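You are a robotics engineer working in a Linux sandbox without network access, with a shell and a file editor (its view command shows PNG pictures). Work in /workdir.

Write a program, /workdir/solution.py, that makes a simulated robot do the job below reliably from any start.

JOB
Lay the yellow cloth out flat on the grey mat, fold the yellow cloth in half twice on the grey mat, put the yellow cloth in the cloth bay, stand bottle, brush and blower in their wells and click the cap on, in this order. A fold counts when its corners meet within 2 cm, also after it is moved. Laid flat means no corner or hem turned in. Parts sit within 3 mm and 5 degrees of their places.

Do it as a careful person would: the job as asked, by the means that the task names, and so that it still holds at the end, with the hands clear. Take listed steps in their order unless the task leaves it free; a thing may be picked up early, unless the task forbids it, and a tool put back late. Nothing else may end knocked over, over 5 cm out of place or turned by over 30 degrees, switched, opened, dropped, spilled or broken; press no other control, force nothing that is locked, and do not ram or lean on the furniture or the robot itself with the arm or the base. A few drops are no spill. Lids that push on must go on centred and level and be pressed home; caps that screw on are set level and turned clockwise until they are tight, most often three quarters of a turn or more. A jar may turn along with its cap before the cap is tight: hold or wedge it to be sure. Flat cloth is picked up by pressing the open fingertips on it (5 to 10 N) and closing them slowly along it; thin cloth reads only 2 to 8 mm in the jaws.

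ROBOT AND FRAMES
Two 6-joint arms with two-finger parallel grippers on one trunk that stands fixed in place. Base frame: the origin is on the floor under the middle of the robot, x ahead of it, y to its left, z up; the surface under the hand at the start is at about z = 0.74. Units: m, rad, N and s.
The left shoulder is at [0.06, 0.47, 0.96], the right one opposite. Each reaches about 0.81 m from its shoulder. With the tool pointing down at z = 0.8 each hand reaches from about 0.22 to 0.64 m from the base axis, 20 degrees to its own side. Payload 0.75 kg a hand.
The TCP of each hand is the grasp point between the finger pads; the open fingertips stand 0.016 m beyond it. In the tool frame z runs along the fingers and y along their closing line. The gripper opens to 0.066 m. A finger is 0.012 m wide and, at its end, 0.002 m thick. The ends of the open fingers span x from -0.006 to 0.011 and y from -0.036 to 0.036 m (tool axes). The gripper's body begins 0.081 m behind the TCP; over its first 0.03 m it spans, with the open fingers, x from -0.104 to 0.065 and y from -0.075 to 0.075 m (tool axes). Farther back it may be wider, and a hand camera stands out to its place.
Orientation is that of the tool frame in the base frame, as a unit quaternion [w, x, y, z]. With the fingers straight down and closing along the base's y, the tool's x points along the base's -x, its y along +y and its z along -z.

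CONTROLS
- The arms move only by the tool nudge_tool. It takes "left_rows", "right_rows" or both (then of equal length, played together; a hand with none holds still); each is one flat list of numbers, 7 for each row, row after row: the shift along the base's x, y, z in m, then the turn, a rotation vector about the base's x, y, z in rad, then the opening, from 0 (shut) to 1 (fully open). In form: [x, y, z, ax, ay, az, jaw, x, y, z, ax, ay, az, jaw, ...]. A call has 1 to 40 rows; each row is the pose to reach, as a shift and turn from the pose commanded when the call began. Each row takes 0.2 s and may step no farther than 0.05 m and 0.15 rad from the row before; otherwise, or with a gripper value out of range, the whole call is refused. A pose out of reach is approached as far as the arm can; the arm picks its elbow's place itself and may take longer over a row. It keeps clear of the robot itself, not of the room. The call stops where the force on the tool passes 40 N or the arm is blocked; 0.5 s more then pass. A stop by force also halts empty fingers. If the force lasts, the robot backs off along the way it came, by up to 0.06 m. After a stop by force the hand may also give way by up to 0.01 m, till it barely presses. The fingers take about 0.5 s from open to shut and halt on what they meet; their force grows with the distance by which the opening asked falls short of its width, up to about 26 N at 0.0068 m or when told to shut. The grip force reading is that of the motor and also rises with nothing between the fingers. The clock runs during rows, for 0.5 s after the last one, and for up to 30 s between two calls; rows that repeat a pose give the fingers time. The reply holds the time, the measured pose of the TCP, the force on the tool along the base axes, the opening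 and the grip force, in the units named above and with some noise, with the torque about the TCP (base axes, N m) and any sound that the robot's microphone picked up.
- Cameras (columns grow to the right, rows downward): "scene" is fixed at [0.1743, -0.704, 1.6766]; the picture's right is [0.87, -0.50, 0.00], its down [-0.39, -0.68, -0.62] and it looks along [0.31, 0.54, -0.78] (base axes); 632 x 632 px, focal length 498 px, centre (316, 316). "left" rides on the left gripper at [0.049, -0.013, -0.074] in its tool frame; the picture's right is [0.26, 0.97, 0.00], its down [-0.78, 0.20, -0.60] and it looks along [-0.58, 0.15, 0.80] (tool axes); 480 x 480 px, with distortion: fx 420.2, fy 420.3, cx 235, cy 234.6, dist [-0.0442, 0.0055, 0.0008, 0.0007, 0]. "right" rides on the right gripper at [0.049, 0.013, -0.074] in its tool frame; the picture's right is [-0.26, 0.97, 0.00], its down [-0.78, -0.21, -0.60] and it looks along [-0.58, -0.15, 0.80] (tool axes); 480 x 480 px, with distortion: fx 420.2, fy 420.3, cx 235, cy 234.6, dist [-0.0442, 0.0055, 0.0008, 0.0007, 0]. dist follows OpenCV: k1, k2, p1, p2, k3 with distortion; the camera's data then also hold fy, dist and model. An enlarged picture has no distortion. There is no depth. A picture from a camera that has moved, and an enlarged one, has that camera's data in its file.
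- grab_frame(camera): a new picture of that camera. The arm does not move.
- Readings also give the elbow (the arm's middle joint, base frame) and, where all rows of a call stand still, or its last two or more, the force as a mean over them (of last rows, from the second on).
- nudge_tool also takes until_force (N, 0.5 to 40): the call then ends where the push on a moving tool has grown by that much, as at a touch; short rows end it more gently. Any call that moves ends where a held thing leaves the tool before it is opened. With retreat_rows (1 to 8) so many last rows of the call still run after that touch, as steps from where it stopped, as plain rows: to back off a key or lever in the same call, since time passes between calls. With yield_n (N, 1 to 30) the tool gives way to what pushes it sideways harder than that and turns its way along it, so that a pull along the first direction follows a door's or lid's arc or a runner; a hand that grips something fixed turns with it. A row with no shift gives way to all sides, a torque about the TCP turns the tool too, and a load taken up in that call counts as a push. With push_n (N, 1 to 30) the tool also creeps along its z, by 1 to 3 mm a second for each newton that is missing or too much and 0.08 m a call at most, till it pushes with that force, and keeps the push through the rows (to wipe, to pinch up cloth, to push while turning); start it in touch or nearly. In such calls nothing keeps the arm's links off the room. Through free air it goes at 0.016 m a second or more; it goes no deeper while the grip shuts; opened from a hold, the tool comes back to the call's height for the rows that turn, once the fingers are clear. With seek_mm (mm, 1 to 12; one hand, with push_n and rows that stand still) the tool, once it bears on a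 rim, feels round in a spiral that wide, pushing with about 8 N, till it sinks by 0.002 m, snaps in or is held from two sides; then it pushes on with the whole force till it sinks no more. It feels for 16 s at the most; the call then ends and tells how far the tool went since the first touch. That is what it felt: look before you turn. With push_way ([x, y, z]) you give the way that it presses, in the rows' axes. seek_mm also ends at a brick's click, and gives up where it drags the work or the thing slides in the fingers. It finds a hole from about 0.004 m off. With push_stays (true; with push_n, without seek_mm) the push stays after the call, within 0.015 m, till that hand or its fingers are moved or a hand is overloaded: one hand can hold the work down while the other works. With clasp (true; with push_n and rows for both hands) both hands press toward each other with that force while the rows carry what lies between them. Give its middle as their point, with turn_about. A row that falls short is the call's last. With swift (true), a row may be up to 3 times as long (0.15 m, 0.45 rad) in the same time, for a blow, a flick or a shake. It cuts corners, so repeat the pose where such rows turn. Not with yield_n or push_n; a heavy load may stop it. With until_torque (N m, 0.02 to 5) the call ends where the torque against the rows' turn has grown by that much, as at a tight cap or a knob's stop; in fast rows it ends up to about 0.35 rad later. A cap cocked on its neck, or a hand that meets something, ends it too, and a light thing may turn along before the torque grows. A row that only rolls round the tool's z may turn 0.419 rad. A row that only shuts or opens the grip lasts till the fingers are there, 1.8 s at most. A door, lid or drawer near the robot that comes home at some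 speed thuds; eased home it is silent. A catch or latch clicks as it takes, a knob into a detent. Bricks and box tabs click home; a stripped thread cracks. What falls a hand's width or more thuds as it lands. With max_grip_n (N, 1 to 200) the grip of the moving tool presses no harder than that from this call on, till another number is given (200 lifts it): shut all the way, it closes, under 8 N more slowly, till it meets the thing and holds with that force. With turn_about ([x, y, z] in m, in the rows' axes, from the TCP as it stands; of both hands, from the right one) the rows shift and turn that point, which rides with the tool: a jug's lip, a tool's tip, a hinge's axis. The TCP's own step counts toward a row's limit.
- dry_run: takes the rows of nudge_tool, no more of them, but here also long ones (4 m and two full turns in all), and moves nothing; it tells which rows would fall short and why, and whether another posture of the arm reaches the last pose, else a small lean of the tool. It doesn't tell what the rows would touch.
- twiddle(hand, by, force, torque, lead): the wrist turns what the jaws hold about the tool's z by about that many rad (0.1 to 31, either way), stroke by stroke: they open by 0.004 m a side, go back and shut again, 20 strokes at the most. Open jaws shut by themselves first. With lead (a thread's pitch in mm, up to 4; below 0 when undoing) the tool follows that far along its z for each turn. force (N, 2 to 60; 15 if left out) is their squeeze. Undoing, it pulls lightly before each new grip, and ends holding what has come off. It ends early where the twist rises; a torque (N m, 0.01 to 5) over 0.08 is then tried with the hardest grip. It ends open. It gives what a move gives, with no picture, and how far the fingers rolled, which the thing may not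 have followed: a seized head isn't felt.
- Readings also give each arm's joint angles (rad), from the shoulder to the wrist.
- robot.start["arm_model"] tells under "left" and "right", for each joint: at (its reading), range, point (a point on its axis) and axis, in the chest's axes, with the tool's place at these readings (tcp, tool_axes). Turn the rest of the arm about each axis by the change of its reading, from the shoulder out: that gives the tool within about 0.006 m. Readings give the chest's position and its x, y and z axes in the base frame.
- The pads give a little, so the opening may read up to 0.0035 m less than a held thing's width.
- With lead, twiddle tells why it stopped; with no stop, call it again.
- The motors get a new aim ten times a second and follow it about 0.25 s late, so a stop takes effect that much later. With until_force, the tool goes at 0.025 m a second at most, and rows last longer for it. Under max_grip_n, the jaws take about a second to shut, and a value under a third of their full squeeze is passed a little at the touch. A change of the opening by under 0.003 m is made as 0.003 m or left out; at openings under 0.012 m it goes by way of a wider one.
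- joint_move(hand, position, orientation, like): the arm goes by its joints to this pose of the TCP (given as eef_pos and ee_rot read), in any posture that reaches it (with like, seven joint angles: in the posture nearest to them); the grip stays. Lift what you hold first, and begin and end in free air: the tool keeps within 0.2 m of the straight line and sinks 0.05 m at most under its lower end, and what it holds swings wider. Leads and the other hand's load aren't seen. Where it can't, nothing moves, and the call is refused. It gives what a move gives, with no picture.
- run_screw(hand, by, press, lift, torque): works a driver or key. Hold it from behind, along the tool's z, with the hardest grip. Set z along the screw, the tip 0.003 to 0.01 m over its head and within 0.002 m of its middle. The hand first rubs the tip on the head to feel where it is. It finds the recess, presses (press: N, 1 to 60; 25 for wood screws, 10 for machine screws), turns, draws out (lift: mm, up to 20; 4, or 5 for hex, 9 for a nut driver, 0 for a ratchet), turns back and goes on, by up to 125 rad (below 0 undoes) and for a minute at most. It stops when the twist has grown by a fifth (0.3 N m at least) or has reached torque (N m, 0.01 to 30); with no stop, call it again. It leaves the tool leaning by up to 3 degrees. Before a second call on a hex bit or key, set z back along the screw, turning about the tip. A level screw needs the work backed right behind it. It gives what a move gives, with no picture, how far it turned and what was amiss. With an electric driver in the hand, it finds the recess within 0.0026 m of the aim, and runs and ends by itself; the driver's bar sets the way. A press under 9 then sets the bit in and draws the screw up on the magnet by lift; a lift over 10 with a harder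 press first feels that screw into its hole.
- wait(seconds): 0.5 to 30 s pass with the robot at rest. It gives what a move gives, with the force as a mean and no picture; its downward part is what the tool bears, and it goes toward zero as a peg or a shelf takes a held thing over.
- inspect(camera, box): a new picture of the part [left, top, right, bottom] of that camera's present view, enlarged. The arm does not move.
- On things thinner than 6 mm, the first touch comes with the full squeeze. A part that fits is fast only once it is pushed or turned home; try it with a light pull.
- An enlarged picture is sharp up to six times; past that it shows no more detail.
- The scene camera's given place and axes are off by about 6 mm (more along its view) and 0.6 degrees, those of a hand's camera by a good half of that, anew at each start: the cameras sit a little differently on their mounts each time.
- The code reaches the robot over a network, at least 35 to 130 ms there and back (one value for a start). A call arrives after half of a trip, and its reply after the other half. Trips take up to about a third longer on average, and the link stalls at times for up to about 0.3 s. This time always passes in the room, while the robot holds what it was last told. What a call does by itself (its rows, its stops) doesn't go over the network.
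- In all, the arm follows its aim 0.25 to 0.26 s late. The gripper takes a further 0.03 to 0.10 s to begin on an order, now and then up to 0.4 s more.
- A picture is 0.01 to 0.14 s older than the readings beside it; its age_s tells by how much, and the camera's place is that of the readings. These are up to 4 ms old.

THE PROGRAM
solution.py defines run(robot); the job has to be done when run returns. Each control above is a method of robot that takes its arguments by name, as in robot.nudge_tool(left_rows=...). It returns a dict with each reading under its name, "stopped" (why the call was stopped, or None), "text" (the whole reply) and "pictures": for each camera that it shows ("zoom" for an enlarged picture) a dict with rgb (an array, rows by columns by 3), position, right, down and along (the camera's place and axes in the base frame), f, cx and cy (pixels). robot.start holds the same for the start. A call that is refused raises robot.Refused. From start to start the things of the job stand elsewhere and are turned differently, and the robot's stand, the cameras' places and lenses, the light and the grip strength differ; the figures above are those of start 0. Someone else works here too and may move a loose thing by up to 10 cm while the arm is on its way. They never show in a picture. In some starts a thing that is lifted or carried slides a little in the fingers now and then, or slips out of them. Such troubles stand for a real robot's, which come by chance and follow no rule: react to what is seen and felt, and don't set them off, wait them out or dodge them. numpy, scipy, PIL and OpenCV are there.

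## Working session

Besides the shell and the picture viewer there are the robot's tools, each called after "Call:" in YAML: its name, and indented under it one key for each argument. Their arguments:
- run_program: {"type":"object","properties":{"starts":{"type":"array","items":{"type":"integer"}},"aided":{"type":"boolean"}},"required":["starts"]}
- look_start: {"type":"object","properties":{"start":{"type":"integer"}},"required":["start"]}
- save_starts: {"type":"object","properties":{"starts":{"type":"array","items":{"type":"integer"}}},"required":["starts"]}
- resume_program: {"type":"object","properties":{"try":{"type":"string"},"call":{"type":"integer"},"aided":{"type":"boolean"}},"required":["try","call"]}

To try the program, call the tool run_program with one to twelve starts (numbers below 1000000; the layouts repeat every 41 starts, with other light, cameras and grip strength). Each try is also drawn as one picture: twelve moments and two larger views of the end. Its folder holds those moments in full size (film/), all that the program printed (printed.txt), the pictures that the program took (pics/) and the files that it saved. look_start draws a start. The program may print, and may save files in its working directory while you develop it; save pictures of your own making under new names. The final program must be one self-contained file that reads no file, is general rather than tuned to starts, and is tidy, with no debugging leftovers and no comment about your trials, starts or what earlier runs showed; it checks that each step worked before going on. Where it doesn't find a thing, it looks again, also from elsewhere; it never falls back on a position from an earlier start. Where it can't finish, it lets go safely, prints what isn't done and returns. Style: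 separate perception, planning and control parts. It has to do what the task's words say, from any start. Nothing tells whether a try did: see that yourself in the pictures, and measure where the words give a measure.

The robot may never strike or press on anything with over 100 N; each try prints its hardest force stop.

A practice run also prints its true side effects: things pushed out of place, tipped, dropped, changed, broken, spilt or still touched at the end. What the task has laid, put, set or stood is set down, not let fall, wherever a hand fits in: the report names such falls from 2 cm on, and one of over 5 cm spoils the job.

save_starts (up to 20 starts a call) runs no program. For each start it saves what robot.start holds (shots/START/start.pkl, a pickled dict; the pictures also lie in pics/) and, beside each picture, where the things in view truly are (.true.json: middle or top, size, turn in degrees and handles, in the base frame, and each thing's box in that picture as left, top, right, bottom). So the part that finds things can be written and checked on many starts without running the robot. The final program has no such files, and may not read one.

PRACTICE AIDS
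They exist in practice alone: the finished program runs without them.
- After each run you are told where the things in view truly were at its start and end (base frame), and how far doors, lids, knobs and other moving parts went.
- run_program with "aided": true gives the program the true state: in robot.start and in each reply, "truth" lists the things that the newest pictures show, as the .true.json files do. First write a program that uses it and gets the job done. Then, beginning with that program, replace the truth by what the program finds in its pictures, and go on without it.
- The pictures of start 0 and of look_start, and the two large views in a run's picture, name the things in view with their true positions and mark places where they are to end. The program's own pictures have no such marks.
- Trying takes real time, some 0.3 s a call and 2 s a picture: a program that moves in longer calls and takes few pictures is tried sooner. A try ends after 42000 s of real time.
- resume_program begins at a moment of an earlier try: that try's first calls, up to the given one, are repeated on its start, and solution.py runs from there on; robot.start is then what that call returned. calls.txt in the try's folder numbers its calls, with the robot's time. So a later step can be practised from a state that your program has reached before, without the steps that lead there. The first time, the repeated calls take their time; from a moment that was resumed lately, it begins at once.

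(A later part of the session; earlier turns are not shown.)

```bash
cd /workdir; cat src/n_cloth.py
```

```text
# ======================================================================================================
# Control: the cloth
# ======================================================================================================
class Tidying:
    """What has been tried on the cloth since it was last laid."""

    def __init__(self):
        self.draws, self.unskews, self.swept, self.drawn_near = 0, 0, set(), False
        self.way, self.trailed = 1, {}  # of the last draw: its way, and what the faulty corners at its trailing end lacked
        self.laid_skew = None


class ClothWork:
    """Spreads, folds and stows the cloth."""

    def __init__(self, rig):
        self.rig, self.room, self.calibration = rig, rig.room, rig.calibration
        self.middle = self.calibration.mat([0.0, 0.3, TABLE])  # where the cloth is looked for first
        self.worn, self.opposite = [], False  # where corners were last let go, and whether they were opposite ones
        self.turned = False  # whether the last lay turned the cloth over, which leaves the held hem folded on top
        self.tried = Tidying()
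        self.trust_corners = False  # whether the cloth has already been laid anew for a corner that looked blunt
        self.missed = LEVEL  # where a close look last failed to show a tip
        self.views = []  # each hand's last picture for an outline
        self.held = {}  # by hand: the bearing that the held tip points to, from the bearing that the hand faces

    # ------------------------------------------------------------------------------------------ looking
    def outline(self, hands=HANDS, distance=0.46, z=TABLE + 0.002):
        """The cloth's outline, from as many pictures as it takes to see all round it."""
        rig, views = self.rig, []
        elsewhere = [self.calibration.mat([x, y, TABLE]) for x, y in ((0, 0), (0, 0.35), (0, -0.3), (0, 0.6), (0.25, 0.35))]
        targets = {hand: self.middle - 0.03 * unit(at_height(self.middle - SHOULDER[hand], 0)) for hand in hands}
        for tries in range(8):
            views += rig.sight(targets, distance, swing=0.4 * (tries % 3 - 1) * (tries > 1))
            outline = Outline(views, self.calibration, z)
            if not outline.found and not elsewhere:
                break
            wanted = [elsewhere.pop(0)] if not outline.found else [
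                gap for gap in outline.gaps() if all(norm(gap - rig.tip(hand)) > 0.12 for hand in self.held)]
            if outline.found:
                self.middle, self.views = outline.centre, list({view.camera: view for view in views}.values())
                if not wanted or tries >= 3:
                    return outline
            targets = {min(hands, key=lambda hand: norm(point - SHOULDER[hand])): point for point in wanted[::-1]}
        raise Failed("the cloth is not to be seen")

    def close_look(self, hand, z=TABLE + 0.004):
        return Outline([self.rig.look(hand)], self.calibration, z)

    def blunt_corners(self, square):
        """The places of the corners that enlarged pictures show cut short."""
        rig, places, self.angles = self.rig, [], []
        views = self.views + [rig.look("scene")]
        for place in (0, 16, 32, 48):
            corner, angles = square.rim[place], {}
            if square.lack[place] > 0.02 or place in self.tried.swept and square.lack[place] < 0.0065:
                continue
            for view in views:
                if top_view(view, circle(*corner[:2], 0.012, TABLE, 6), self.calibration.arm)[1].all():
                    angle = Outline([rig.magnify(view, corner)], self.calibration, detail=corner).bluntness(corner)
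                    self.angles.append((place, view.camera, angle))
                    angles.update({} if angle is None else {view.camera: angle})
            if angles and (min(angles.values()) > 2.16 or angles.get("scene", 0) > 2.27):
                places.append(place)
        return places

    # ------------------------------------------------------------------------------------------ holding
    def holds(self):
        return {hand: Hold.of(hand, self.rig.tool(hand)) for hand in self.held}

    def grips(self, hand):
        return 0.0006 < self.rig.opening[hand] < 0.012

    def approach(self, holds, jaws=None):
        """Bring the hands over their holds, open unless `jaws` says otherwise; an idle hand gets out of the way."""
        goals = {hand: self.rig.arm(hand).joints(hover_over(hold)) for hand, hold in holds.items()}
        goals.update({hand: resting_joints(self.room, hand) for hand in HANDS if hand not in holds and hand not in self.held})
        self.rig.travel(goals, hold=1, jaws=jaws or {hand: 1.0 for hand in holds})

    def touch(self, holds, jaws, push):
        """From the hover, set the fingertips down and press."""
        rig = self.rig
        rig.glide({hand: [hold.pose.shifted(0.016 * UP)] for hand, hold in holds.items()}, 0.08, jaws=jaws)
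        rig.settle({hand: hold.pose.shifted(0.013 * UP) for hand, hold in holds.items()}, 0.002, 2)
        rig.glide({hand: [hold.pose.shifted(0.002 * UP)] for hand, hold in holds.items()}, 0.05)
        rig.grip(jaws, 3, push_n=push, push_way=[0, 0, -1])

    def pinch(self, holds, jaws, push=6.0, rows=4):
        """Press the fingertips down and close them over so many rows."""
        rig = self.rig
        self.touch(holds, jaws, push)
        for _ in range(2):
            closing = {hand: [(1e-4 * (k % 2) * UP, LEVEL, max(0, rig.jaw[hand] * (1 - (k + 1) / rows))) for k in range(rows + 2)]
                       for hand in holds}
            if not rig.send(closing):
                break
        self.held.update({hand: 0.0 for hand in holds})

    def slide_jaws(self, stays, jaw, rows, still=1, rise=0.0, lean=0.0, **options):
        """Open or shut the jaws while one finger keeps its place: the one on the side `stays`, by hand.

        Meanwhile that finger rises by `rise`, and the hand leans towards it by `lean`."""
        rig, tracks, jaws = self.rig, {}, {}
        times = np.minimum(1, np.arange(1, rows + still + 1) / rows)
        for hand, way in stays.items():
            start, first = Hold.of(hand, rig.tool(hand)), max(rig.jaw[hand], rig.opening[hand] / JAW_SPAN)
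            side = np.sign(start.pose.r[:, 1] @ way)
            pivot = start.tip + side * max(first * JAW_SPAN, 0.003) / 2 * start.pose.r[:, 1]
            tracks[hand], jaws[hand] = [], first + times * (jaw - first)
            for t, opening in zip(times, jaws[hand] * JAW_SPAN):
                hold = start.at(start.tip, start.lean + lean * t ** 2 * way)
                hold = hold.at(pivot + t ** 2 * rise * UP - side * max(opening, 0.003) / 2 * hold.pose.r[:, 1])
                tracks[hand].append(rig.arm(hand).joints(hold.pose, rig.joints[hand]))
            if any(q is None for q in tracks[hand]):
                return rig.grip({hand: jaw for hand in stays}, rows, **options)
        return rig.play({hand: np.array(track) for hand, track in tracks.items()}, jaws, **options)

    def pinch_tips(self, tips, turn=0.0):
        """Pinch tips of the cloth, after a close look at each; a pinch that comes up empty is tried wider."""
        rig = self.rig
        joints = rig.joints if self.held else None
        plans = {hand: plan_tip_pinch(self.room, hand, tip, turn, joints) for hand, tip in tips.items()}
        if None in plans.values():
            raise Failed("a corner is out of reach")
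        holds = {hand: plan[0] for hand, plan in plans.items()}
        self.approach(holds)
        for hand, tip in tips.items():
            close = Outline([rig.look(hand)], self.calibration)
            near = [other for other in (close.tips if close.found else []) if norm(other.point - tip.point) < 0.025]
            if near:
                shift = min(near, key=lambda other: norm(other.point - tip.point) - 0.01 * other.score).point - tip.point
                moved = holds[hand].at(holds[hand].tip + shift)
                holds[hand] = moved if rig.arm(hand).joints(moved.pose) is not None else holds[hand]
            elif (not close.found or norm(close.points - tip.point).min() > 0.035) and norm(tip.point - self.missed) > 0.02:
                self.missed = tip.point
                raise Failed("the corner is no longer there")
        self.pinch(holds, {hand: tip.opening / JAW_SPAN for hand, tip in tips.items()})
        again = {hand: hold.at(hold.tip - 0.011 * tips[hand].out) for hand, hold in holds.items() if not self.grips(hand)}
        if again:
            rig.withdraw(again, 0.02)
            self.pinch(again, {hand: tips[hand].opening / JAW_SPAN + 0.12 for hand in again}, 8.0)
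        if not all(self.grips(hand) for hand in holds):
            raise Failed("a pinch came up empty")
        self.held.update({hand: bearing(tip.out) - holds[hand].facing for hand, tip in tips.items()})

    def carry(self, stages, speed=0.14):
        """Move the holding hands through stages; fails if the cloth leaves one of them."""
        rig = self.rig
        poses = plan_carry(self.room, rig.joints, stages)
        for _ in range(3):
            stopped = rig.glide(poses, speed)
            if not all(self.grips(hand) for hand in poses):
                raise Failed("the cloth slipped out")
            if not stopped:
                return
            reached = np.sum([[rig.tool(hand).gap(pose)[0] for pose in way] for hand, way in poses.items()], 0).argmin()
            poses = {hand: way[min(reached + 1, len(way) - 1):] for hand, way in poses.items()}
        raise Failed("the hands were stopped: " + stopped)

    def lay(self, ends, way, length, travel, trail, fullness=1.6, speed=0.11):
        """Lift the cloth clear, and lay it along `way` until the hands are at `ends`."""
        for less in np.arange(0, 0.12, 0.015):
            stages = lay_stages(ends, way, length, travel - less, trail, fullness)
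            if can_hold(self.room, stages[0]):
                break
        rising = blend(self.holds(), stages[0], 0.15)
        self.carry([{hand: hold.at(at_height(hold.tip, stages[0][hand].tip[2])) for hand, hold in rising.items()}, stages[0]])
        self.rig.wait(0.8)
        self.carry(stages[1:], speed)

    def release(self, jaw, away=None):
        """Open the holding hands, each moving `away` meanwhile, and draw them back along their fingers."""
        rig, hands = self.rig, list(self.held)
        self.held = {}
        if away:
            rig.shift({hand: [away[hand]] for hand in hands}, 0.03, {hand: jaw for hand in hands})
        else:
            rig.grip({hand: jaw for hand in hands}, 2)
        rig.withdraw(hands)

    def put_down(self):
        """After a failure: lower what is still held to the table, and let go."""
        empty = {hand: self.held.pop(hand) for hand in list(self.held) if not self.grips(hand)}
        if empty:
            self.rig.grip({hand: 0.5 for hand in empty})
            self.rig.withdraw(empty)
        if len(self.held) == 1:
            self.rig.rest(*(hand for hand in HANDS if hand not in self.held))
        holds = self.holds()
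        if holds:
            middle = np.mean([hold.tip for hold in holds.values()], 0)
            height = middle[2] - TABLE
            goal = np.array([self.calibration.mat.p[0] - 0.08, 0.0 if len(holds) == 2 else -0.1 * SIDE[next(iter(holds))], 0.0])
            shift = at_height(goal - middle, 0) * min(1.0, height / 0.1) if height > 0.03 else LEVEL
            self.carry([{hand: hold.at(at_height(hold.tip + shift, TABLE + 0.012)) for hand, hold in holds.items()}])
            self.worn = [self.rig.tip(hand) for hand in holds]
            self.release(0.6)

    # ---------------------------------------------------------------------------------------- spreading
    def span(self):
        return norm(self.rig.tip("left") - self.rig.tip("right"))

    def corner_holds(self, middle, way, span, height):
        """Holds for two corners that lead the cloth along `way`, each hand turned as its corner would have it."""
        holds = {}
        for hand, hold in self.holds().items():
            tip = at_height(middle - SIDE[hand] * span / 2 * LEFTWARD, TABLE + height)
            facing = hold.facing + wrap(bearing(way - SIDE[hand] * LEFTWARD) - hold.facing - self.held[hand])
            home = bearing(tip - SHOULDER[hand])
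            holds[hand] = Hold(tip, np.clip(facing, home - 2.2, home + 2.2))
        return holds

    def take_from_heap(self, outline):
        """Draw the likeliest corner out to the right, and take the end of the hem that trails from it as well."""
        rig, mat = self.rig, self.calibration.mat
        hand, tip = first_corner(self.room, outline, self.worn)
        self.pinch_tips({hand: tip})
        place = np.array([mat.p[0] - 0.07, -0.03, TABLE])
        if hand == "left":
            self.drag("left", place + 0.012 * UP, 0.1)
            self.release(0.6)
            self.middle = place + 0.12 * LEFTWARD
            self.pinch_tips({"right": self.outline(["left"], 0.4).tip_near(place - 0.02 * LEFTWARD)})
        for hang in (True,) if self.worn else (False, True):
            self.drag("right", place - (0.17 if hang else 0.07) * LEFTWARD + 0.07 * UP, 0.07, 0.5 * LEFTWARD, hang)
            self.middle = at_height(rig.tip("right") + 0.17 * LEFTWARD, TABLE)
            outline = self.outline(["left"], 0.42)
            tip = second_corner(self.room, outline, rig.tip("right"), rig.joints, hang)
            if tip is not None:
                self.pinch_tips({"left": tip})
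                return outline
        raise Failed("no second corner is in reach")

    def drag(self, hand, goal, lift, lean=LEVEL, hang=False):
        """Lift a held tip and draw it to the goal, where it points to the right. With `hang`, the cloth first hangs from it."""
        hold = self.holds()[hand]
        home = bearing(goal - SHOULDER[hand])
        end = Hold(goal, np.clip(hold.facing + wrap(-np.pi / 2 - hold.facing - self.held[hand]), home - 1.9, home + 1.9), lean)
        if hang:
            self.lay({hand: end}, -LEFTWARD, 0.29, 0.36, 0.0, speed=0.16)
        else:
            ways = [hold.towards(end, t) for t in (0.25, 0.7)]
            self.carry([{hand: way.at(at_height(way.tip, TABLE + lift))} for way in ways] + [{hand: end}])

    def stretch(self, middle, way):
        """Draw the two held corners apart until the cloth between them is taut. Gives their distance."""
        self.carry([self.corner_holds(middle, way, max(0.2, min(self.span(), 0.27)), 0.1)])
        for _ in range(10):
            before = self.span()
            self.rig.grip({"left": 0.0}, 10, push_n=3, push_way=[0, 1, 0])
            if not all(self.grips(hand) for hand in HANDS):
                raise Failed("the cloth slipped out")
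            if self.span() < before + 0.006 or self.span() > 0.35:
                break
        return self.span()

    def spread_once(self, outline, square):
        """Take two corners, let the cloth hang from them, and lay it down again, with each face up in turn.
< truncated lines 259-346 >
... its worst fault trails, or else the way that there is room for."""
        tried = self.tried
        worst = square.rim[max(faults, key=lambda place: square.lack[place])] if faults and tried.draws else LEVEL
        goals = {way: draw_goal(self.room, square, way, 0.01 + 2 * square.lack.max()) for way in (1, -1)}
        way = 1 if worst[0] < square.pose.p[0] else -1
        tried.way = way if way * (goals[way] - square.pose.p)[0] > 0.012 else -way
        tried.draws += 1
        self.draw(outline, square, goals[tried.way])
        tried.trailed = {place: square.lack[place] for place in ((0, 48) if tried.way > 0 else (16, 32)) if place in faults}

    def tidy(self, outline, square):
        """The next step with cloth that lies about square. Gives whether it needs none."""
        tried, lack = self.tried, square.lack
        faults = square.faults(0.008 + 0.0007 * tried.draws)
        if self.turned:  # the corners that are to be held next must be open
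            ears = [place for place in faults if place % 16 == 0 and 0.012 < lack[place] < 0.035 and square.support > 0.55
                    and all(norm(square.rim[place] - point) > 0.09 for point in self.worn)]
            self.sweep_corners(square, ears) or self.spread_once(outline, square)
            return False
        hopeless = tried.drawn_near or square.support < 0.42 or max(lack[8], lack[40]) > 0.025
        ears = [place for place in faults if place % 16 == 0 and lack[place] < 0.04 and (place in tried.trailed or tried.draws >= 2)]
        if not hopeless and self.sweep_corners(square, ears):
            return False
        blunt = [] if hopeless or self.trust_corners or square.support < 0.6 or faults and not tried.draws else self.blunt_corners(square)
        stuck = any(lack[place] > max(0.0125, 0.8 * before) for place, before in tried.trailed.items())
        if hopeless or stuck or blunt and tried.draws >= 2 or faults and lack.max() > (0.07, 0.05, 0.035, 0.02, 0)[min(tried.draws, 4)]:
            self.trust_corners |= bool(blunt) and not faults
            self.spread_once(outline, square)
            return False
        tried.laid_skew = square.skew if tried.laid_skew is None else tried.laid_skew
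        skew = square.skew + np.clip(0.8 * tried.laid_skew, -0.0175, 0.0175)  # some of the skew comes back in folding
        if faults or blunt or (not tried.draws and lack.max() > 0.006) or (tried.draws < 6 and not self.on_mat(outline.points)):
            self.draw_over(outline, square, faults + blunt)
        elif abs(skew) > 0.016 and tried.unskews < 2:
            tried.unskews += 1
            self.stroke(plan_unskew(self.room, outline, square, skew + 0.019 * np.sign(skew)))
        else:
            return True
        return False

    def spread(self, deadline):
        """Lay the cloth and tidy it, again and again, until it is flat on the mat. Gives its outline."""
        self.tried, self.trust_corners = Tidying(), False
        while self.rig.clock < deadline:
            outline = self.outline()
            trusted = -unit(np.mean(self.worn, 0) - outline.centre) if self.worn and not self.tried.draws else self.tried.way * AHEAD
            square = Square(outline, trusted) if outline.area > 0.62 * CLOTH_SIDE ** 2 else None
            try:
                if square is None or square.support < 0.3:
                    self.spread_once(outline, None)
                elif self.tidy(outline, square):
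                    return outline
            except Failed as trouble:
                print("spreading:", trouble)
                self.put_down()
        raise Failed("the cloth does not lie flat")

    # ------------------------------------------------------------------------------------------ folding
    def fold_first(self, outline):
        """Pinch the cloth at the middles of its left and right edges, lift it, turn it, and lay both halves down together.

        The strip then points at the robot, with its fold on the right."""
        sheet = Sheet(outline)
        near_right, far_right, far_left, near_left = sheet.corners
        edges = {"left": (near_left + far_left) / 2, "right": (near_right + far_right) / 2}
        drift = {"left": -0.002, "right": 0.0055}  # of a pinch, ahead
        points = {hand: edge + SIDE[hand] * 0.011 * sheet.across - drift[hand] * sheet.ahead for hand, edge in edges.items()}
        holds = plan_fold_pinches(self.room, points, np.pi / 2)
        self.approach(holds)
        offsets = [self.close_look(hand).offset(edge, -SIDE[hand] * sheet.across) for hand, edge in edges.items()]
        if any(offset is None or abs(offset) > 0.008 for offset in offsets):
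            raise Failed("the cloth is no longer there")
        self.pinch(holds, {hand: 0.55 for hand in HANDS})
        self.rig.shift({hand: [0.012 * UP] for hand in HANDS}, 0.02)
        if not all(self.grips(hand) for hand in holds):
            raise Failed("a pinch came up empty")
        crease, turn = strip_place(self.room), wrap(np.pi - bearing(points["left"] - points["right"]))
        ends = {hand: Hold(crease + SIDE[hand] * self.span() / 2 * AHEAD + 0.008 * UP, hold.facing + turn) for hand, hold in holds.items()}
        self.lay(ends, -LEFTWARD, 0.142, 0.175, 0.45, 1.8)
        self.release(0.2, {hand: -0.004 * LEFTWARD for hand in HANDS})
        self.middle = crease + 0.065 * LEFTWARD

    def scoop(self, hand, scoop, skim):
        """From the hover, feel for the mat, skim over it in under the edge, and shut the upper finger on the cloth."""
        rig, floor = self.rig, 0.0
        rig.glide({hand: [scoop.pose(-0.016, 0.012)]}, 0.08)
        for _ in range(2):
            aim = floor - 0.003
            rig.glide({hand: [scoop.pose(-0.016, aim)]}, 0.04)
            floor = rig.tip(hand)[2] - scoop.pose(0, 0)(TIP)[2]
            if floor > aim + 0.0015:
                break
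        for depth in (-0.013, scoop.depth / 2, scoop.depth):
            rig.glide({hand: [scoop.pose(depth, floor + skim + 0.25 * max(0, depth - 0.008))]}, 0.03)
        if self.slide_jaws({hand: -scoop.inward}, 0.0, 4, still=2, rise=0.003):
            rig.grip({hand: 0.0}, 2)
        self.held[hand] = 0.0

    def clamp(self, hand, scoop, thinnest, thickest):
        """Scoop, each time skimming lower, until the jaws read a thickness between these."""
        rig = self.rig
        for skim in (0.001, -0.001, -0.002):
            if hand in self.held:
                self.slip_out(hand, scoop, 0.0)
                rig.glide({hand: [scoop.hover]}, 0.06, jaws={hand: scoop.opening / JAW_SPAN})
            self.scoop(hand, scoop, skim)
            if thinnest < rig.opening[hand] < thickest:
                break

    def clamp_corner(self, strip):
        """Clamp both layers of the strip's open near corner with the left hand. Gives the scoop.

        They lie too flat for that, so the right hand first gathers them into an arch."""
        rig, way, across, corner = self.rig, strip.ahead, strip.across, strip.corners[3]
        spare = np.clip(2 * (strip.sides[3] - STRIP_WIDTH), 0, 0.012)  # how far one layer may lie short of the other
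        for look in (True, False):
            scoop = plan_scoop(self.room, "left", corner + 0.029 * way, -across, way, 0.03 + spare, 0.014 + spare)
            helper = Hold(scoop.edge - (0.027 + scoop.depth) * across, bearing(across), 0.45 * across)
            if look:
                rig.travel({"left": rig.arm("left").joints(scoop.hover), "right": rig.arm("right").joints(hover_over(helper))},
                           hold=1, jaws={"left": scoop.opening / JAW_SPAN, "right": 1.0})
                corner = self.close_look("right").corner(corner, -way, across)
                if corner is None:
                    raise Failed("the cloth is no longer there")
        self.touch({"right": helper}, {"right": 0.76}, 6.0)
        rig.grip({"right": 0.545}, 3)
        self.clamp("left", scoop, 0.0018, 0.0055)
        rig.shift({"right": [0.006 * UP]}, 0.03)
        rig.grip({"right": 1.0})
        rig.withdraw(["right"])
        if not self.grips("left"):
            raise Failed("a clamp came up empty")
        return scoop

    def fold_second(self, outline):
        """Turn the strip's near end over on to its far end, with a clamp on each side."""
        rig, strip = self.rig, Sheet(outline)
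        way, across = strip.ahead, strip.across
        left = self.clamp_corner(strip)
        right = Scoop(strip.corners[0] + 0.024 * way, across, way, 0.036, 0.03, slant=0.0)
        self.pinch_edge("right", right.edge, across, right.opening / JAW_SPAN)
        rig.glide({"left": [rig.tool("left").shifted(0.008 * UP + 0.004 * across)],
                   "right": [plan_lean_over(self.room, "right", rig.tip("right") + 0.012 * UP - 0.008 * across, right)]}, 0.06)
        overhang = 0.019 * way + (0.0155 + left.depth / 2) * across  # of the held corners beyond the left fingertips, in the end
        back, flips = plan_flips(self.room, rig.joints, {"left": left, "right": right}, strip.corners[2] - 0.003 * way - 0.002 * across - overhang)
        if back:
            rig.shift({hand: [-back * way] for hand in HANDS}, 0.05)
        rig.glide({hand: poses[:13] for hand, poses in flips.items()}, 0.1)
        rig.glide({hand: [pose.shifted(0.005 * UP) for pose in poses[13:]] for hand, poses in flips.items()}, 0.06)
        self.meet_corner({hand: poses[-1] for hand, poses in flips.items()}, overhang, strip)
        if not all(self.grips(hand) for hand in HANDS):
            raise Failed("the cloth slipped out")
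        self.let_out(left, right)
        self.middle = strip.centre + CLOTH_SIDE / 4 * way

    def meet_corner(self, poses, overhang, strip):
        """Shift both hands from about these poses, until the left one is seen to hold its corners over the far ones."""
        rig, planned, shift = self.rig, poses["left"](TIP), LEVEL
        for step in range(4):
            corner = far_corner(rig.look("left"), rig.tip("left") + overhang, strip.ahead, strip.across)
            miss = -0.015 * strip.ahead if corner is None else at_height(corner - overhang - rig.tip("left"), 0)
            if step and norm(miss) < 0.003:
                break
            wanted = at_height(rig.tip("left") + miss - planned, 0)
            wanted *= min(1.0, 0.04 / (norm(wanted) + 1e-9))
            shift = next((by for by in np.linspace(wanted, shift, 4) if all(
                straight_path(rig.arm(hand), rig.joints[hand], [pose.shifted(by)]) is not None for hand, pose in poses.items())), shift)
            rig.glide({hand: [pose.shifted(shift)] for hand, pose in poses.items()}, 0.04, hold=1)

    def let_out(self, left, right):
        """Let the folded side go first, then the corners."""
        self.slip_out("right", right, 0.022)
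        self.slip_out("left", left, 0.004)
        self.rig.shift({hand: [0.028 * UP + share * left.inward for share in (0, -0.01, -0.02)] for hand in HANDS}, 0.06)
        self.rig.withdraw(HANDS, 0.03)

    def slip_out(self, hand, scoop, rise):
        """Open a clamp a little, and draw it out sideways."""
        del self.held[hand]
        self.slide_jaws({hand: -scoop.inward}, 0.25, 3)
        self.rig.shift({hand: [rise * UP - (scoop.depth + 0.016) * unit(at_height(self.rig.tool(hand).r[:, 2], 0))]}, 0.04)

    def pinch_edge(self, hand, edge, inward, jaw):
        """Press one fingertip on the cloth and keep it there, while the other pushes the edge against it."""
        rig = self.rig
        for push in (6.0, 5.0, 7.0):
            self.approach({hand: plan_edge_pinch(self.room, hand, edge, inward, jaw * JAW_SPAN)})
            offset = self.close_look(hand, z=TABLE + 0.008).offset(edge, -inward, 0.012)
            if offset is None:
                raise Failed("the cloth is no longer there")
            self.touch({hand: plan_edge_pinch(self.room, hand, edge - offset * inward, inward, jaw * JAW_SPAN)}, {hand: jaw}, push)
            self.slide_jaws({hand: inward}, 0.0, 7, still=2, lean=0.2)
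            if self.grips(hand):
                self.held[hand] = 0.0
                return
            rig.shift({hand: [0.006 * UP]}, 0.03, {hand: max(0.3, rig.opening[hand] / JAW_SPAN)})
            rig.withdraw([hand], 0.04)
        raise Failed("a pinch came up empty")

    # ------------------------------------------------------------------------------------------ stowing
    def clamp_square(self, square):
        """Clamp all layers of the folded cloth at its closed corner, while the left hand holds it down if it can."""
        rig, corner, inward = self.rig, square.corners[0], unit(square.ahead + square.across)
        points = [corner + across * square.across + ahead * square.ahead for ahead in (0.075, 0.05, 0.025) for across in (0.11, 0.13)]
        pin = plan_pin(self.room, "left", points, -0.3 * square.across)
        aside = rig.arm("left").joints(hover_over(pin)) if pin else resting_joints(self.room, "left")
        for look in (True, False):
            scoop = plan_scoop(self.room, "right", corner, inward, np.cross(inward, UP), 0.048, 0.034)
            if look:
                rig.travel({"right": rig.arm("right").joints(scoop.hover), "left": aside},
                           hold=1, jaws={"right": scoop.opening / JAW_SPAN, "left": 0.0})
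                seen = self.close_look("right").corner(corner, -square.ahead, -square.across)
                if seen is None:
                    raise Failed("the cloth is no longer there")
                corner = (corner + seen) / 2 if norm(seen - corner) < 0.012 else seen
        if pin:
            self.touch({"left": pin}, {"left": 0.0}, 5.0)
        self.clamp("right", scoop, 0.0028, 0.011)
        if pin:
            rig.withdraw(["left"], 0.08)
        if not self.grips("right"):
            raise Failed("a clamp came up empty")

    def stow(self, outline):
        """Take the folded cloth by its closed corner, and draw it over the case's wall into the bay."""
        self.clamp_square(Sheet(outline))
        self.carry(stow_stages(self.room, self.holds()["right"]), 0.08)
        self.release(0.35, {"right": 0.004 * UP - 0.006 * unit(self.holds()["right"].lean)})
        self.middle = self.room.case([0, 0, TABLE])

    def shake_out(self, outline, corner, jaw=0.6):
        """Lift badly folded cloth by its top layer near an open corner, so that it falls open, and lay it down."""
        hold = plan_shake(self.room, Sheet(outline), corner)
        self.approach({"right": hold})
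        self.pinch({"right": hold}, {"right": jaw})
        if not self.grips("right"):
            raise Failed("a pinch came up empty")
        place = cloth_place(self.room, -1)
        self.drag("right", at_height(place - 0.06 * LEFTWARD, TABLE + 0.012), 0.0, hang=True)
        self.worn, self.opposite, self.turned = [self.rig.tip("right")], False, False
        self.release(0.6)
        self.middle = place + 0.05 * LEFTWARD
```

```bash
cd /workdir; sed -n 255,350p src/n_cloth.py
```

```text
        return self.span()

    def spread_once(self, outline, square):
        """Take two corners, let the cloth hang from them, and lay it down again, with each face up in turn.

        What is turned under comes on top when the cloth is turned over, and there it unrolls as it trails."""
        if square is not None:
            candidates = side_candidates(outline, square, self.worn, self.turned)
            if square.support > 0.5 and not self.tried.drawn_near and norm(square.pose.p - near_place(self.room)) > 0.02:
                good = [pair for pair in candidates if pair[0] > 0.35 * max(other[0] for other in candidates)]
                if choose_pair(self.room, good, outline.centre) is None:
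                    self.tried.drawn_near = True
                    return self.draw(outline, square, near_place(self.room))
        elif self.opposite:
            candidates = apex_candidates(outline, self.worn)
        elif not self.worn or Sheet(outline).excess(CLOTH_SIDE, STRIP_WIDTH) < 0.03:
            candidates = []  # an untouched heap, or doubled cloth that would stay so between two hands
        else:
            candidates = edge_candidates(outline, self.worn, self.turned)
        tips, self.opposite, self.tried = choose_pair(self.room, candidates, outline.centre), False, Tidying()
        if tips is None:
            self.turned = False
            outline = self.take_from_heap(outline)
        else:
            self.pinch_tips(tips, edge_turn(tips))
        out = AHEAD if leads_ahead(self.rig.tip("left"), self.rig.tip("right"), outline.centre) else -AHEAD
        middle = cloth_place(self.room, -1)
        span = 0.305 - sum(0.014 if tip.square else 0.022 for tip in (tips or {}).values())
        if square is None or tips is None or self.span() < span - 0.02:
            span = self.stretch(np.array([middle[0], -0.02, 0]), out) - 0.008
            if span > 0.33:
                self.carry([self.corner_holds(np.array([middle[0], -0.02, 0]) + 0.04 * out, out, span, 0.012)])
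                self.worn, self.opposite = [self.rig.tip(hand) - 0.015 * SIDE[hand] * LEFTWARD for hand in HANDS], True
                self.turned = False
                self.release(0.6)
                return
        self.turned = not self.turned
        way = -out if self.turned else out
        for end, travel in lay_places(self.room, way, not self.turned):
            ends = self.corner_holds(end, out, span - 0.006, 0.016 if self.turned else 0.006)
            if can_hold(self.room, ends):
                break
        self.lay(ends, way, 0.275 if self.turned else 0.285, travel, 0.3 * (way[0] < 0), 1.25, 0.15)
        self.worn = [end.tip + 0.01 * unit(way - SIDE[hand] * LEFTWARD) for hand, end in ends.items()]
        self.release(0.5)
        self.middle = at_height(end - 0.14 * way, TABLE)

    def stroke(self, strokes):
        """Press the shut fingertips down and slide them along."""
        rig = self.rig
        firsts, shut = {hand: first for hand, (first, _) in strokes.items()}, {hand: 0.0 for hand in strokes}
        self.approach(firsts, shut)
        self.touch(firsts, shut, 5.0)
        for _ in range(3):
            rig.glide({hand: [last.at(at_height(last.tip, rig.tip(hand)[2])).pose] for hand, (_, last) in strokes.items()},
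                      0.05, push_n=5.0, push_way=[0, 0, -1])
            if all(norm((rig.tip(hand) - last.tip)[:2]) < 0.002 for hand, (_, last) in strokes.items()):
                break
        rig.glide({hand: [rig.tool(hand).shifted(0.015 * UP), hover_over(last)] for hand, (_, last) in strokes.items()}, 0.1)

    def sweep(self, hand, first, last):
        """Push a corner that is turned in on top back out with a skimming finger, and bend its crease the other way."""
        rig, jaws = self.rig, {hand: 0.032 / JAW_SPAN}
        self.approach({hand: first}, jaws)
        rig.glide({hand: [first.pose.shifted(0.011 * UP)]}, 0.08)
        rig.settle({hand: first.pose.shifted(0.011 * UP)}, 0.002, 2)
        rig.glide({hand: [last.pose.shifted(0.011 * UP)]}, 0.05)
        rig.glide({hand: [last.pose]}, 0.04)
        rig.grip(jaws, 3, push_n=6.0, push_way=[0, 0, -1])
        rig.grip({hand: 0.025 / JAW_SPAN}, 3)
        rig.shift({hand: [0.03 * UP, 0.02 * UP]}, 0.08)
        rig.withdraw([hand], 0.025)

    def sweep_corners(self, square, places):
        """Sweep those of these corners that are in reach and have not been swept. Gives whether there were any."""
        plans = {place: plan_sweep(self.room, square, place) for place in places if place not in self.tried.swept}
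        for place, plan in plans.items():
            if plan:
                self.tried.swept.add(place)
                self.sweep(*plan)
        return any(plans.values())

    def draw(self, outline, square, middle):
        """Draw the cloth over the mat. That pulls out its pleats, and unrolls what is turned under at its trailing end."""
        self.stroke(plan_drag(self.room, outline, square, middle))
        self.worn, self.middle = [point + middle - square.pose.p for point in self.worn], middle

    def on_mat(self, points):
        return np.abs(self.calibration.mat.inv()(points)[:, :2]).max() < MAT_HALF + 0.003

    def draw_over(self, outline, square, faults):
        """Draw the cloth so that its worst fault trails, or else the way that there is room for."""
        tried = self.tried
        worst = square.rim[max(faults, key=lambda place: square.lack[place])] if faults and tried.draws else LEVEL
        goals = {way: draw_goal(self.room, square, way, 0.01 + 2 * square.lack.max()) for way in (1, -1)}
        way = 1 if worst[0] < square.pose.p[0] else -1
```

```bash
cd /workdir; cat src/q_job.py src/a_head.py; cat dev/jobs.py
```

```text
# ======================================================================================================
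# The job
# ======================================================================================================
class Job:
    """The steps in their order. Each begins with a look at what the one before has left."""
    CLOTH_TIME = 1500  # s; after that the cloth is given up
    REFOLD_TIME = 1000  # s; after that a doubtful fold is let stand

    def __init__(self, robot):
        self.rig = Rig(robot)
        self.cloth = self.parts = None
        self.stage = 0  # of the cloth: 0 not folded, 1 folded once, 2 folded twice, 3 brought to the bay
        self.doubts = []
        self.undone = ["lay the cloth flat, fold it twice and put it in the bay"] + [
            f"stand the {name} in its well" for name in WELLS] + ["click the cap on"]

    def check_fold(self, outline, deep, allowed, what):
        """Whether the cloth has the outline of an even fold; late in the job, a fair one will do."""
        excess = Sheet(outline).excess(deep, STRIP_WIDTH)
        if excess > allowed and self.rig.clock > self.REFOLD_TIME and excess < 0.06:
            self.doubts.append(f"{what} may be uneven")
            return True
        return excess <= allowed

    def start_anew(self, outline, open_corner, why):
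        self.cloth.shake_out(outline, open_corner)
        self.stage = 0
        raise Failed(why)

    def advance_cloth(self):
        """The cloth's next step. Gives whether it is seen folded in the bay."""
        cloth, room = self.cloth, self.rig.room
        if self.stage == 0:
            self.doubts = []
            cloth.fold_first(cloth.spread(self.CLOTH_TIME))
        elif self.stage == 1:
            outline = cloth.outline(distance=0.38)
            if not self.check_fold(outline, CLOTH_SIDE - 0.003, 0.028, "the first fold"):
                self.start_anew(outline, 3, "the first fold is uneven")
            cloth.fold_second(outline)
        elif self.stage == 2:
            self.parts.find_case()
            outline = cloth.outline(distance=0.3)
            if not self.check_fold(outline, STRIP_WIDTH + 0.002, 0.022, "the second fold"):
                self.start_anew(outline, 2, "the second fold is uneven")
            cloth.stow(outline)
        else:
            self.parts.find_case()
            outline = cloth.outline(["right"], 0.3, BAY_FLOOR + 0.004)
            inside = np.abs(room.case.inv()(outline.points[outline.known])[:, :2]).max() < BAY_HALF + 0.006
            if not (inside and self.check_fold(outline, STRIP_WIDTH + 0.002, 0.02, "the cloth in the bay")):
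                self.start_anew(outline, 2, "it does not lie well in the bay")
            return True
        self.stage += 1
        return False

    def pack_cloth(self):
        """A step that fails is tried again; cloth that is not as that step needs it is spread anew."""
        failures = 0
        while True:
            try:
                if self.advance_cloth():
                    break
                failures = 0
            except Failed as trouble:
                print("the cloth:", trouble)
                self.cloth.put_down()
                failures += 1
                if self.rig.clock > self.CLOTH_TIME or failures > 8:
                    raise
                self.stage = self.stage if failures < 4 else 0
        self.rig.room.bay_filled = True

    def do(self):
        self.parts = PartWork(self.rig, survey(self.rig))
        self.cloth = ClothWork(self.rig)
        self.parts.clear_the_way()
        self.pack_cloth()
        self.undone.pop(0)
        for name in PROFILES:
            self.parts.seat(name)
            self.undone.pop(0)

    def stand_clear(self):
        """Set down what is still held, and take the hands away."""
        for step in ([self.cloth.put_down, lambda: self.rig.rest(*HANDS)] if self.cloth else []):
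            try:
                step()
            except (Failed, self.rig.robot.Refused) as trouble:
                print("standing clear:", trouble)


def run(robot):
    job = Job(robot)
    try:
        job.do()
    except (Failed, robot.Refused) as trouble:
        print("Stopped:", trouble)
    job.stand_clear()
    print("; ".join(["Not done: " + ", ".join(job.undone) if job.undone else "Done"] + job.doubts))
"""Pack the screen cleaning kit: spread and fold the cloth, stow it, stand the parts, click the cap on.

The file has five parts: the known shapes, kinematics, perception, planning, and control with the job itself.
All poses are true poses in a frame whose table top is z = TABLE; the arms' readings are mapped into it by a
calibration that the program makes from its own pictures.
"""
from copy import copy
from itertools import islice, permutations, product, tee

import cv2
import numpy as np
from scipy import ndimage
from scipy.optimize import least_squares
from scipy.spatial.transform import Rotation

HANDS = ("left", "right")
UP = np.array([0.0, 0.0, 1.0])

# ======================================================================================================
# Known shapes (m)
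# ======================================================================================================
TABLE = 0.74
BOARD_TOP = 0.748
BAY_FLOOR = 0.752
CASE_TOP = 0.776
MAT_HALF = 0.2
CLOTH_SIDE = 0.315
STRIP_WIDTH = 0.153  # of the cloth folded once
LEAFLET_HALF, LEAFLET_LEAN, LEAFLET_TOP = 0.21, 0.35, TABLE + 0.27
PLATFORM_FRONT, PLATFORM_TOP = 0.21, 0.835  # the robot's own platform
# In the case's frame the origin is the middle of the cloth bay and x points to the wells.
BOARD_BOX = (-0.176, 0.164, -0.13, 0.13)
CASE_BOX = (-0.102, 0.160, -0.103, 0.103)
BAY_HALF = 0.099
BLOCK_BOX = (0.099, 0.157, -0.1, 0.1)
WELLS = {"bottle": (0.128, 0.062, 0.0168), "brush": (0.128, 0.004, 0.0103), "blower": (0.128, -0.058, 0.0208)}
# The parts are solids of revolution. Rings from the foot up: height, radius, and the colour from there to the next ring.
PROFILES = {
    "bottle": [(0, 0.0148, "white"), (0.0015, 0.016, "white"), (0.03, 0.016, "teal"), (0.0665, 0.016, "white"),
               (0.073, 0.016, "white"), (0.0792, 0.0128, "white"), (0.0793, 0.0092, "white"), (0.0913, 0.0092, "white"),
               (0.0914, 0.006, "white"), (0.098, 0.006, "white"), (0.1025, 0.003, None)],
    "brush": [(0, 0.0084, "red"), (0.0012, 0.0095, "red"), (0.0474, 0.0095, "steel"), (0.0576, 0.0089, "bristle"),
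              (0.0785, 0.0118, "bristle"), (0.084, 0.008, None)],
    "blower": [(0, 0.018, "black"), (0.0025, 0.02, "black"), (0.044, 0.02, "black"), (0.056, 0.017, "black"),
               (0.066, 0.0067, "orange"), (0.076, 0.0043, "orange"), (0.1, 0.002, None)],
    "cap": [(0, 0.012, "teal"), (0.028, 0.012, None)]}
CAP_SEAT = 0.0792  # the height of the cap's rim on the bottle

JAW_SPAN = 0.066
TIP = np.array([0.004, 0.0, 0.016])  # middle of the fingertips in the tool frame
# Outline of the open +y finger as its camera sees it: inner edge, tip, outer edge.
FINGER = np.array([[-0.0211, 0.0379, -0.0455], [-0.0002, 0.0323, 0.0143], [0.0094, 0.0323, 0.0143],
                   [0.0094, 0.0347, 0.0143], [0.0186, 0.0533, -0.0305]])


class Failed(Exception):
    """A step could not be done."""
class TimeUp(BaseException): pass
def setup():
    global w
    robot.rig=rig; watch_parts(d)
    w=d.work=ClothWork(rig); watch_cloth(d)
    w.lax=True; w.v={}
    def after(q,r,a): d.p('   true corners',[tuple(r3(np.array(corner_truth(q,p)))) for p in (0,16,32,48)])
    d.wrap(Square,'faults',after)
    def ears(w,r,q):
        d.events.append(dict(kind='ears',n=d.n,rim=q.rim,lack=q.lack,C=d.cloth()[0],angles=w.angles))
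        d.p('   ears',r,[' '.join('%s%s'%(c[0],'-' if a is None else round(np.degrees(a))) for p,c,a in w.angles if p==k) for k in (0,16,32,48)])
    d.wrap(ClothWork,'blunt_corners',ears)
    def spread0(w,*a): d.stage='spread'; d.t_spread=d.clock
    d.wrap(ClothWork,'spread',lambda w,o,*a:d.P('FLAT after %d'%(d.clock-d.t_spread),d.cloth()[1],*true_shape(d.cloth()[0]),d.n),spread0)
    def f1(w,o): d.stage='f1'; d.C0=d.cloth()[0]
    def f1b(w,r,o): K=d.cloth()[0]; o=np.argsort(K[:,0]); d.far,d.near=[p[np.argsort(d.C0[p,0])] for p in (o[2:],o[:2])]
    d.wrap(ClothWork,'fold_first',f1b,f1)
    def f2(w,o): d.stage='f2'; d.sh=sh=Sheet(o); d.K0=d.cloth()[0]; d.R=np.array([sh.ahead,sh.across,UP]).T
    d.wrap(ClothWork,'fold_second',None,f2)
    def show(what):
        K=d.cloth()[0]; m=K[d.far].mean(0)*[1,1,0]+[0,0,TABLE]; d.p(what,'far',r3((K[d.far]-m)@d.R),'near',r3((K[d.near]-m)@d.R),'near-tip',r3((K[d.near]-rig.tip('left'))@d.R),[rig.opening[h] for h in HANDS])
    plain=lib.far_corner
    def far(view,guess,*a):
        c=plain(view,guess,*a); K=d.cloth()[0]; d.p('meet: miss',None if c is None else r3(((c-guess)@d.R)[:2]),'true',r3(((K[d.far].mean(0)-guess)@d.R)[:2]),'near-far',r3((K[d.near].mean(0)-K[d.far].mean(0))@d.R),'z',r3(rig.tip('left')[2]-TABLE)); return c
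    lib.far_corner=far
    def down(w,*a): rig.look('left'); show('down')
    d.wrap(ClothWork,'let_out',lambda w,r,*a:(rig.look('left'),show('out')),down)
    def clamped(w,r,strip):
        rig.look('left'); K=d.cloth()[0]; d.p('clamped: depth',r3(r.depth),'moved',r3((K-d.K0)[d.near]@d.R),'near-tip',r3((K[d.near]-rig.tip('left'))@d.R),rig.opening['left'])
    d.wrap(ClothWork,'clamp_corner',clamped)
    def check(job,o,deep,allowed,what):
        if job.stage==3: return
        sh=Sheet(o); K=d.cloth()[0]; R=np.array([sh.ahead,sh.across,UP]).T; info=('sheet',r3(sh.sides),r3(sh.ragged),'excess',r3(sh.excess(deep,STRIP_WIDTH)),d.n)
        d.events.append(dict(kind='fold',stage=job.stage,n=d.n,points=o.points,known=o.known,C=K,far=d.far,near=d.near))
        if job.stage==1: d.P('F1 far/near',*[r3((K[p[1]]-K[p[0]])@R) for p in (d.far,d.near)],*info)
        else:
            d.P('F2 max',max(misses(K)),'near-far',r3((K[d.near].mean(0)-K[d.far].mean(0))@R),*info); d.zoom(o.centre,.13)
            for v in w.views: rig.magnify(v,sh.corners[2])
    d.wrap(Job,'check_fold',None,check)
    def st(w,o): d.stage='st'; d.K0=d.cloth()[0]
    d.wrap(ClothWork,'stow',None,st)
    d.wrap(ClothWork,'clamp_square',lambda w,r,sq:(rig.look('right'),d.p('clamped square',rig.opening['right'],'moved',r3((d.cloth()[0]-d.K0)[np.r_[d.far,d.near]]))))
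    def layers(what):
        d.zoom(at_height(rig.tip('right')+.09*LEFTWARD,.76),.17)
        inv=rig.room.case.inv(); K=inv(d.cloth()[0])[np.r_[d.far,d.near]]; K=K[[0,1,3,2]] if False else K; T=inv(rig.tip('right')); r=unit(at_height(K[0]-T,0)); R=np.array([r,np.cross(UP,r),UP]).T
        d.p('LAYERS',what,'tip',r3(T-TABLE*UP),'diag %.2f'%bearing(r),r3(norm((K[0]-T)[:2])),'z',r3(K[0,2]-TABLE),r3((K[1:]-K[0])@R),max(misses(K)))
    d.wrap(ClothWork,'stow',lambda w,r,o:layers('released'))
    def bay(w,o,hands=HANDS,distance=.46,z=0):
        if z>BAY_FLOOR:
            K=d.cloth()[0]; P=rig.room.case.inv()(o.points[o.known])[:,:2]; d.P('BAY max',max(misses(K)),r3(rig.room.case.inv()(K).mean(0)),'outline',r3(P.min(0)),r3(P.max(0)),'excess',r3(Sheet(o).excess(.155,.153)),d.n)
    d.wrap(ClothWork,'outline',bay)
    d.wrap(ClothWork,'put_down',None,lambda w:d.p('FAILED',d.stage,sys.exc_info()[1],sys.exc_info()[2] and [x.name for x in traceback.extract_tb(sys.exc_info()[2])[1:] if 'devrun' not in x.filename][-4:]))
    def seat(pw,n): d.stage='parts'
    d.wrap(PartWork,'seat',None,seat)
def corner_truth(q,place):
    C=d.cloth()[0]; c=C[norm(C-q.rim[place]).argmin()]; return c[2]-TABLE,norm((c-q.rim[place])[:2])
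def begin(limit):
    global pw,job
    def watch(rig,*a,**k):
        if d.clock>limit: raise TimeUp
    d.wrap(Rig,'send',None,watch)
    dev_start(d,rig,False); setup(); job=Job(robot); job.rig=rig
    job.parts=pw=PartWork(rig,d.views); job.cloth=w
def full():
    try:
        try:
            os.environ.get('MOCK') or pw.clear_the_way(); d.p('cleared')
            job.pack_cloth()
            rig.sight({'right':rig.room.case([.13,0,.78])},.3); d.zoom(rig.room.case([0,0,.75]),.14)
            for n in PROFILES: pw.seat(n)
            d.P('DONE',job.doubts)
        except Failed as e: d.P('STOPPED',e)
        job.stand_clear()
    except TimeUp: d.P('TIME UP',d.stage)
def resume(run):
    """from the twice folded cloth of an earlier try"""
    global o,sq,case,R
    dev_resume(d,rig,run); setup(); D=load_dev(run); e=[e for e in D['events'] if e['kind']=='fold' and e['stage']==2][0]
    d.far,d.near=e['far'],e['near']; o=Outline.__new__(Outline); o.points,o.known,o.centre=e['points'],e['known'],e['points'].mean(0); sq=Sheet(o)
    rig.room.pushed_case=case=rig.room.case; d.stage='stow'; d.K0=d.cloth()[0]
def resume_spread(run):
    dev_resume(d,rig,run); setup(); d.stage='spread'; w.middle=at_height(d.cloth()[0].mean(0),TABLE)
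def see():
    global o,q
    o=w.outline(); q=Square(o); f=q.faults(.008); c=w.blunt_corners(q)
    d.P('lack',r3(q.lack[::16]),'z,T',[tuple(r3(np.array(corner_truth(q,p)))) for p in (0,16,32,48)],'curls',c,d.cloth()[1],'skew %.1f'%np.degrees(q.skew)); return f
def stack(what,zoom=None,cams=()):
    if zoom is not None: d.zoom(zoom,.17)
    for c in cams: rig.look(c)
    K=rig.room.case.inv()(d.cloth()[0])[np.r_[d.far,d.near]]-[0,0,TABLE]; d.P(what,max(misses(K)),r3(K),'tip',r3(rig.room.case.inv()(rig.tip('right'))-[0,0,TABLE]),rig.opening['right'],d.cloth()[1])
def result():
    o=w.outline(['right'],.3,BAY_FLOOR+.004); stack('END',case([0,0,TABLE]))
def watch_seek(off=0.):
    plain=lib.seat_of; d.off=np.zeros(3)
    def shifted(room,name): s=plain(room,name); o=d.off; d.off=np.zeros(3); return Part(name,s.pose.shifted(o))
    lib.seat_of=shifted
    def sink0(w,n,p): d.off=off*heading(rng.uniform(0,6.3))*rng.uniform(.7,1.3); d.p('SINK',n,r3(d.off)); d.sunk=n
    d.wrap(PartWork,'sink',None,sink0)
    def rel(): return (np.round(((rig.tool('right')@pw.held).p-plain(rig.room,d.sunk).pose.p)*1e4)/10).tolist()
    def g0(rig,*a,**k):
        if 'seek_mm' in k: d.t0s=d.clock; d.at=rel()
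    def g1(rig,r,*a,**k):
        if 'seek_mm' in k: d.P('SEEK',d.sunk,d.at,'->',rel(),'%.0fs'%(d.clock-d.t0s)); d.p([l for l in rig.reply['text'].split('\n') if not l.startswith(('left_','right_','clock','chest'))])
    d.wrap(Rig,'grip',g1,g0)
def parts_only():
    try:
        try:
            for n in PROFILES: pw.seat(n)
            d.P('DONE')
        except Failed as e: d.P('STOPPED',e)
        job.stand_clear()
    except TimeUp: d.P('TIME UP',d.stage)
def resume_flat(run=None):
    """from flat cloth; without a run to take the calibration from, survey first"""
    global o,job,pw
    if run: dev_resume(d,rig,run)
    else:
        robot.start['pictures']={c:robot.grab_frame(camera=c)['pictures'][c] for c in ('scene',)+HANDS}; dev_start(d,rig,True)
    setup(); d.stage='spread'; w.middle=at_height(d.cloth()[0].mean(0),TABLE); o=w.outline()
    job=Job(robot); job.rig=rig; job.cloth=w; job.parts=pw=PartWork.__new__(PartWork); pw.rig,pw.room,pw.calibration,pw.seated,pw.held=rig,rig.room,rig.calibration,[],None
def strip(what,zoom=True):
    K=d.cloth()[0]; out=[]
    for h in HANDS:
        T=rig.tip(h); k=np.argsort(np.abs(K[:,0]-T[0]))[:2]; k=k[np.argsort(d.C0[k,0])]; out+=[h[0],r3(T[2]-TABLE),r3(K[k[0]]-at_height(T,TABLE)),r3(K[k[1]]-K[k[0]])]
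    d.P(what,*out,d.cloth()[1],r3(w.span()))
    if zoom: d.zoom(at_height((rig.tip('left')+rig.tip('right'))/2,TABLE)+.06*LEFTWARD,.2)
```

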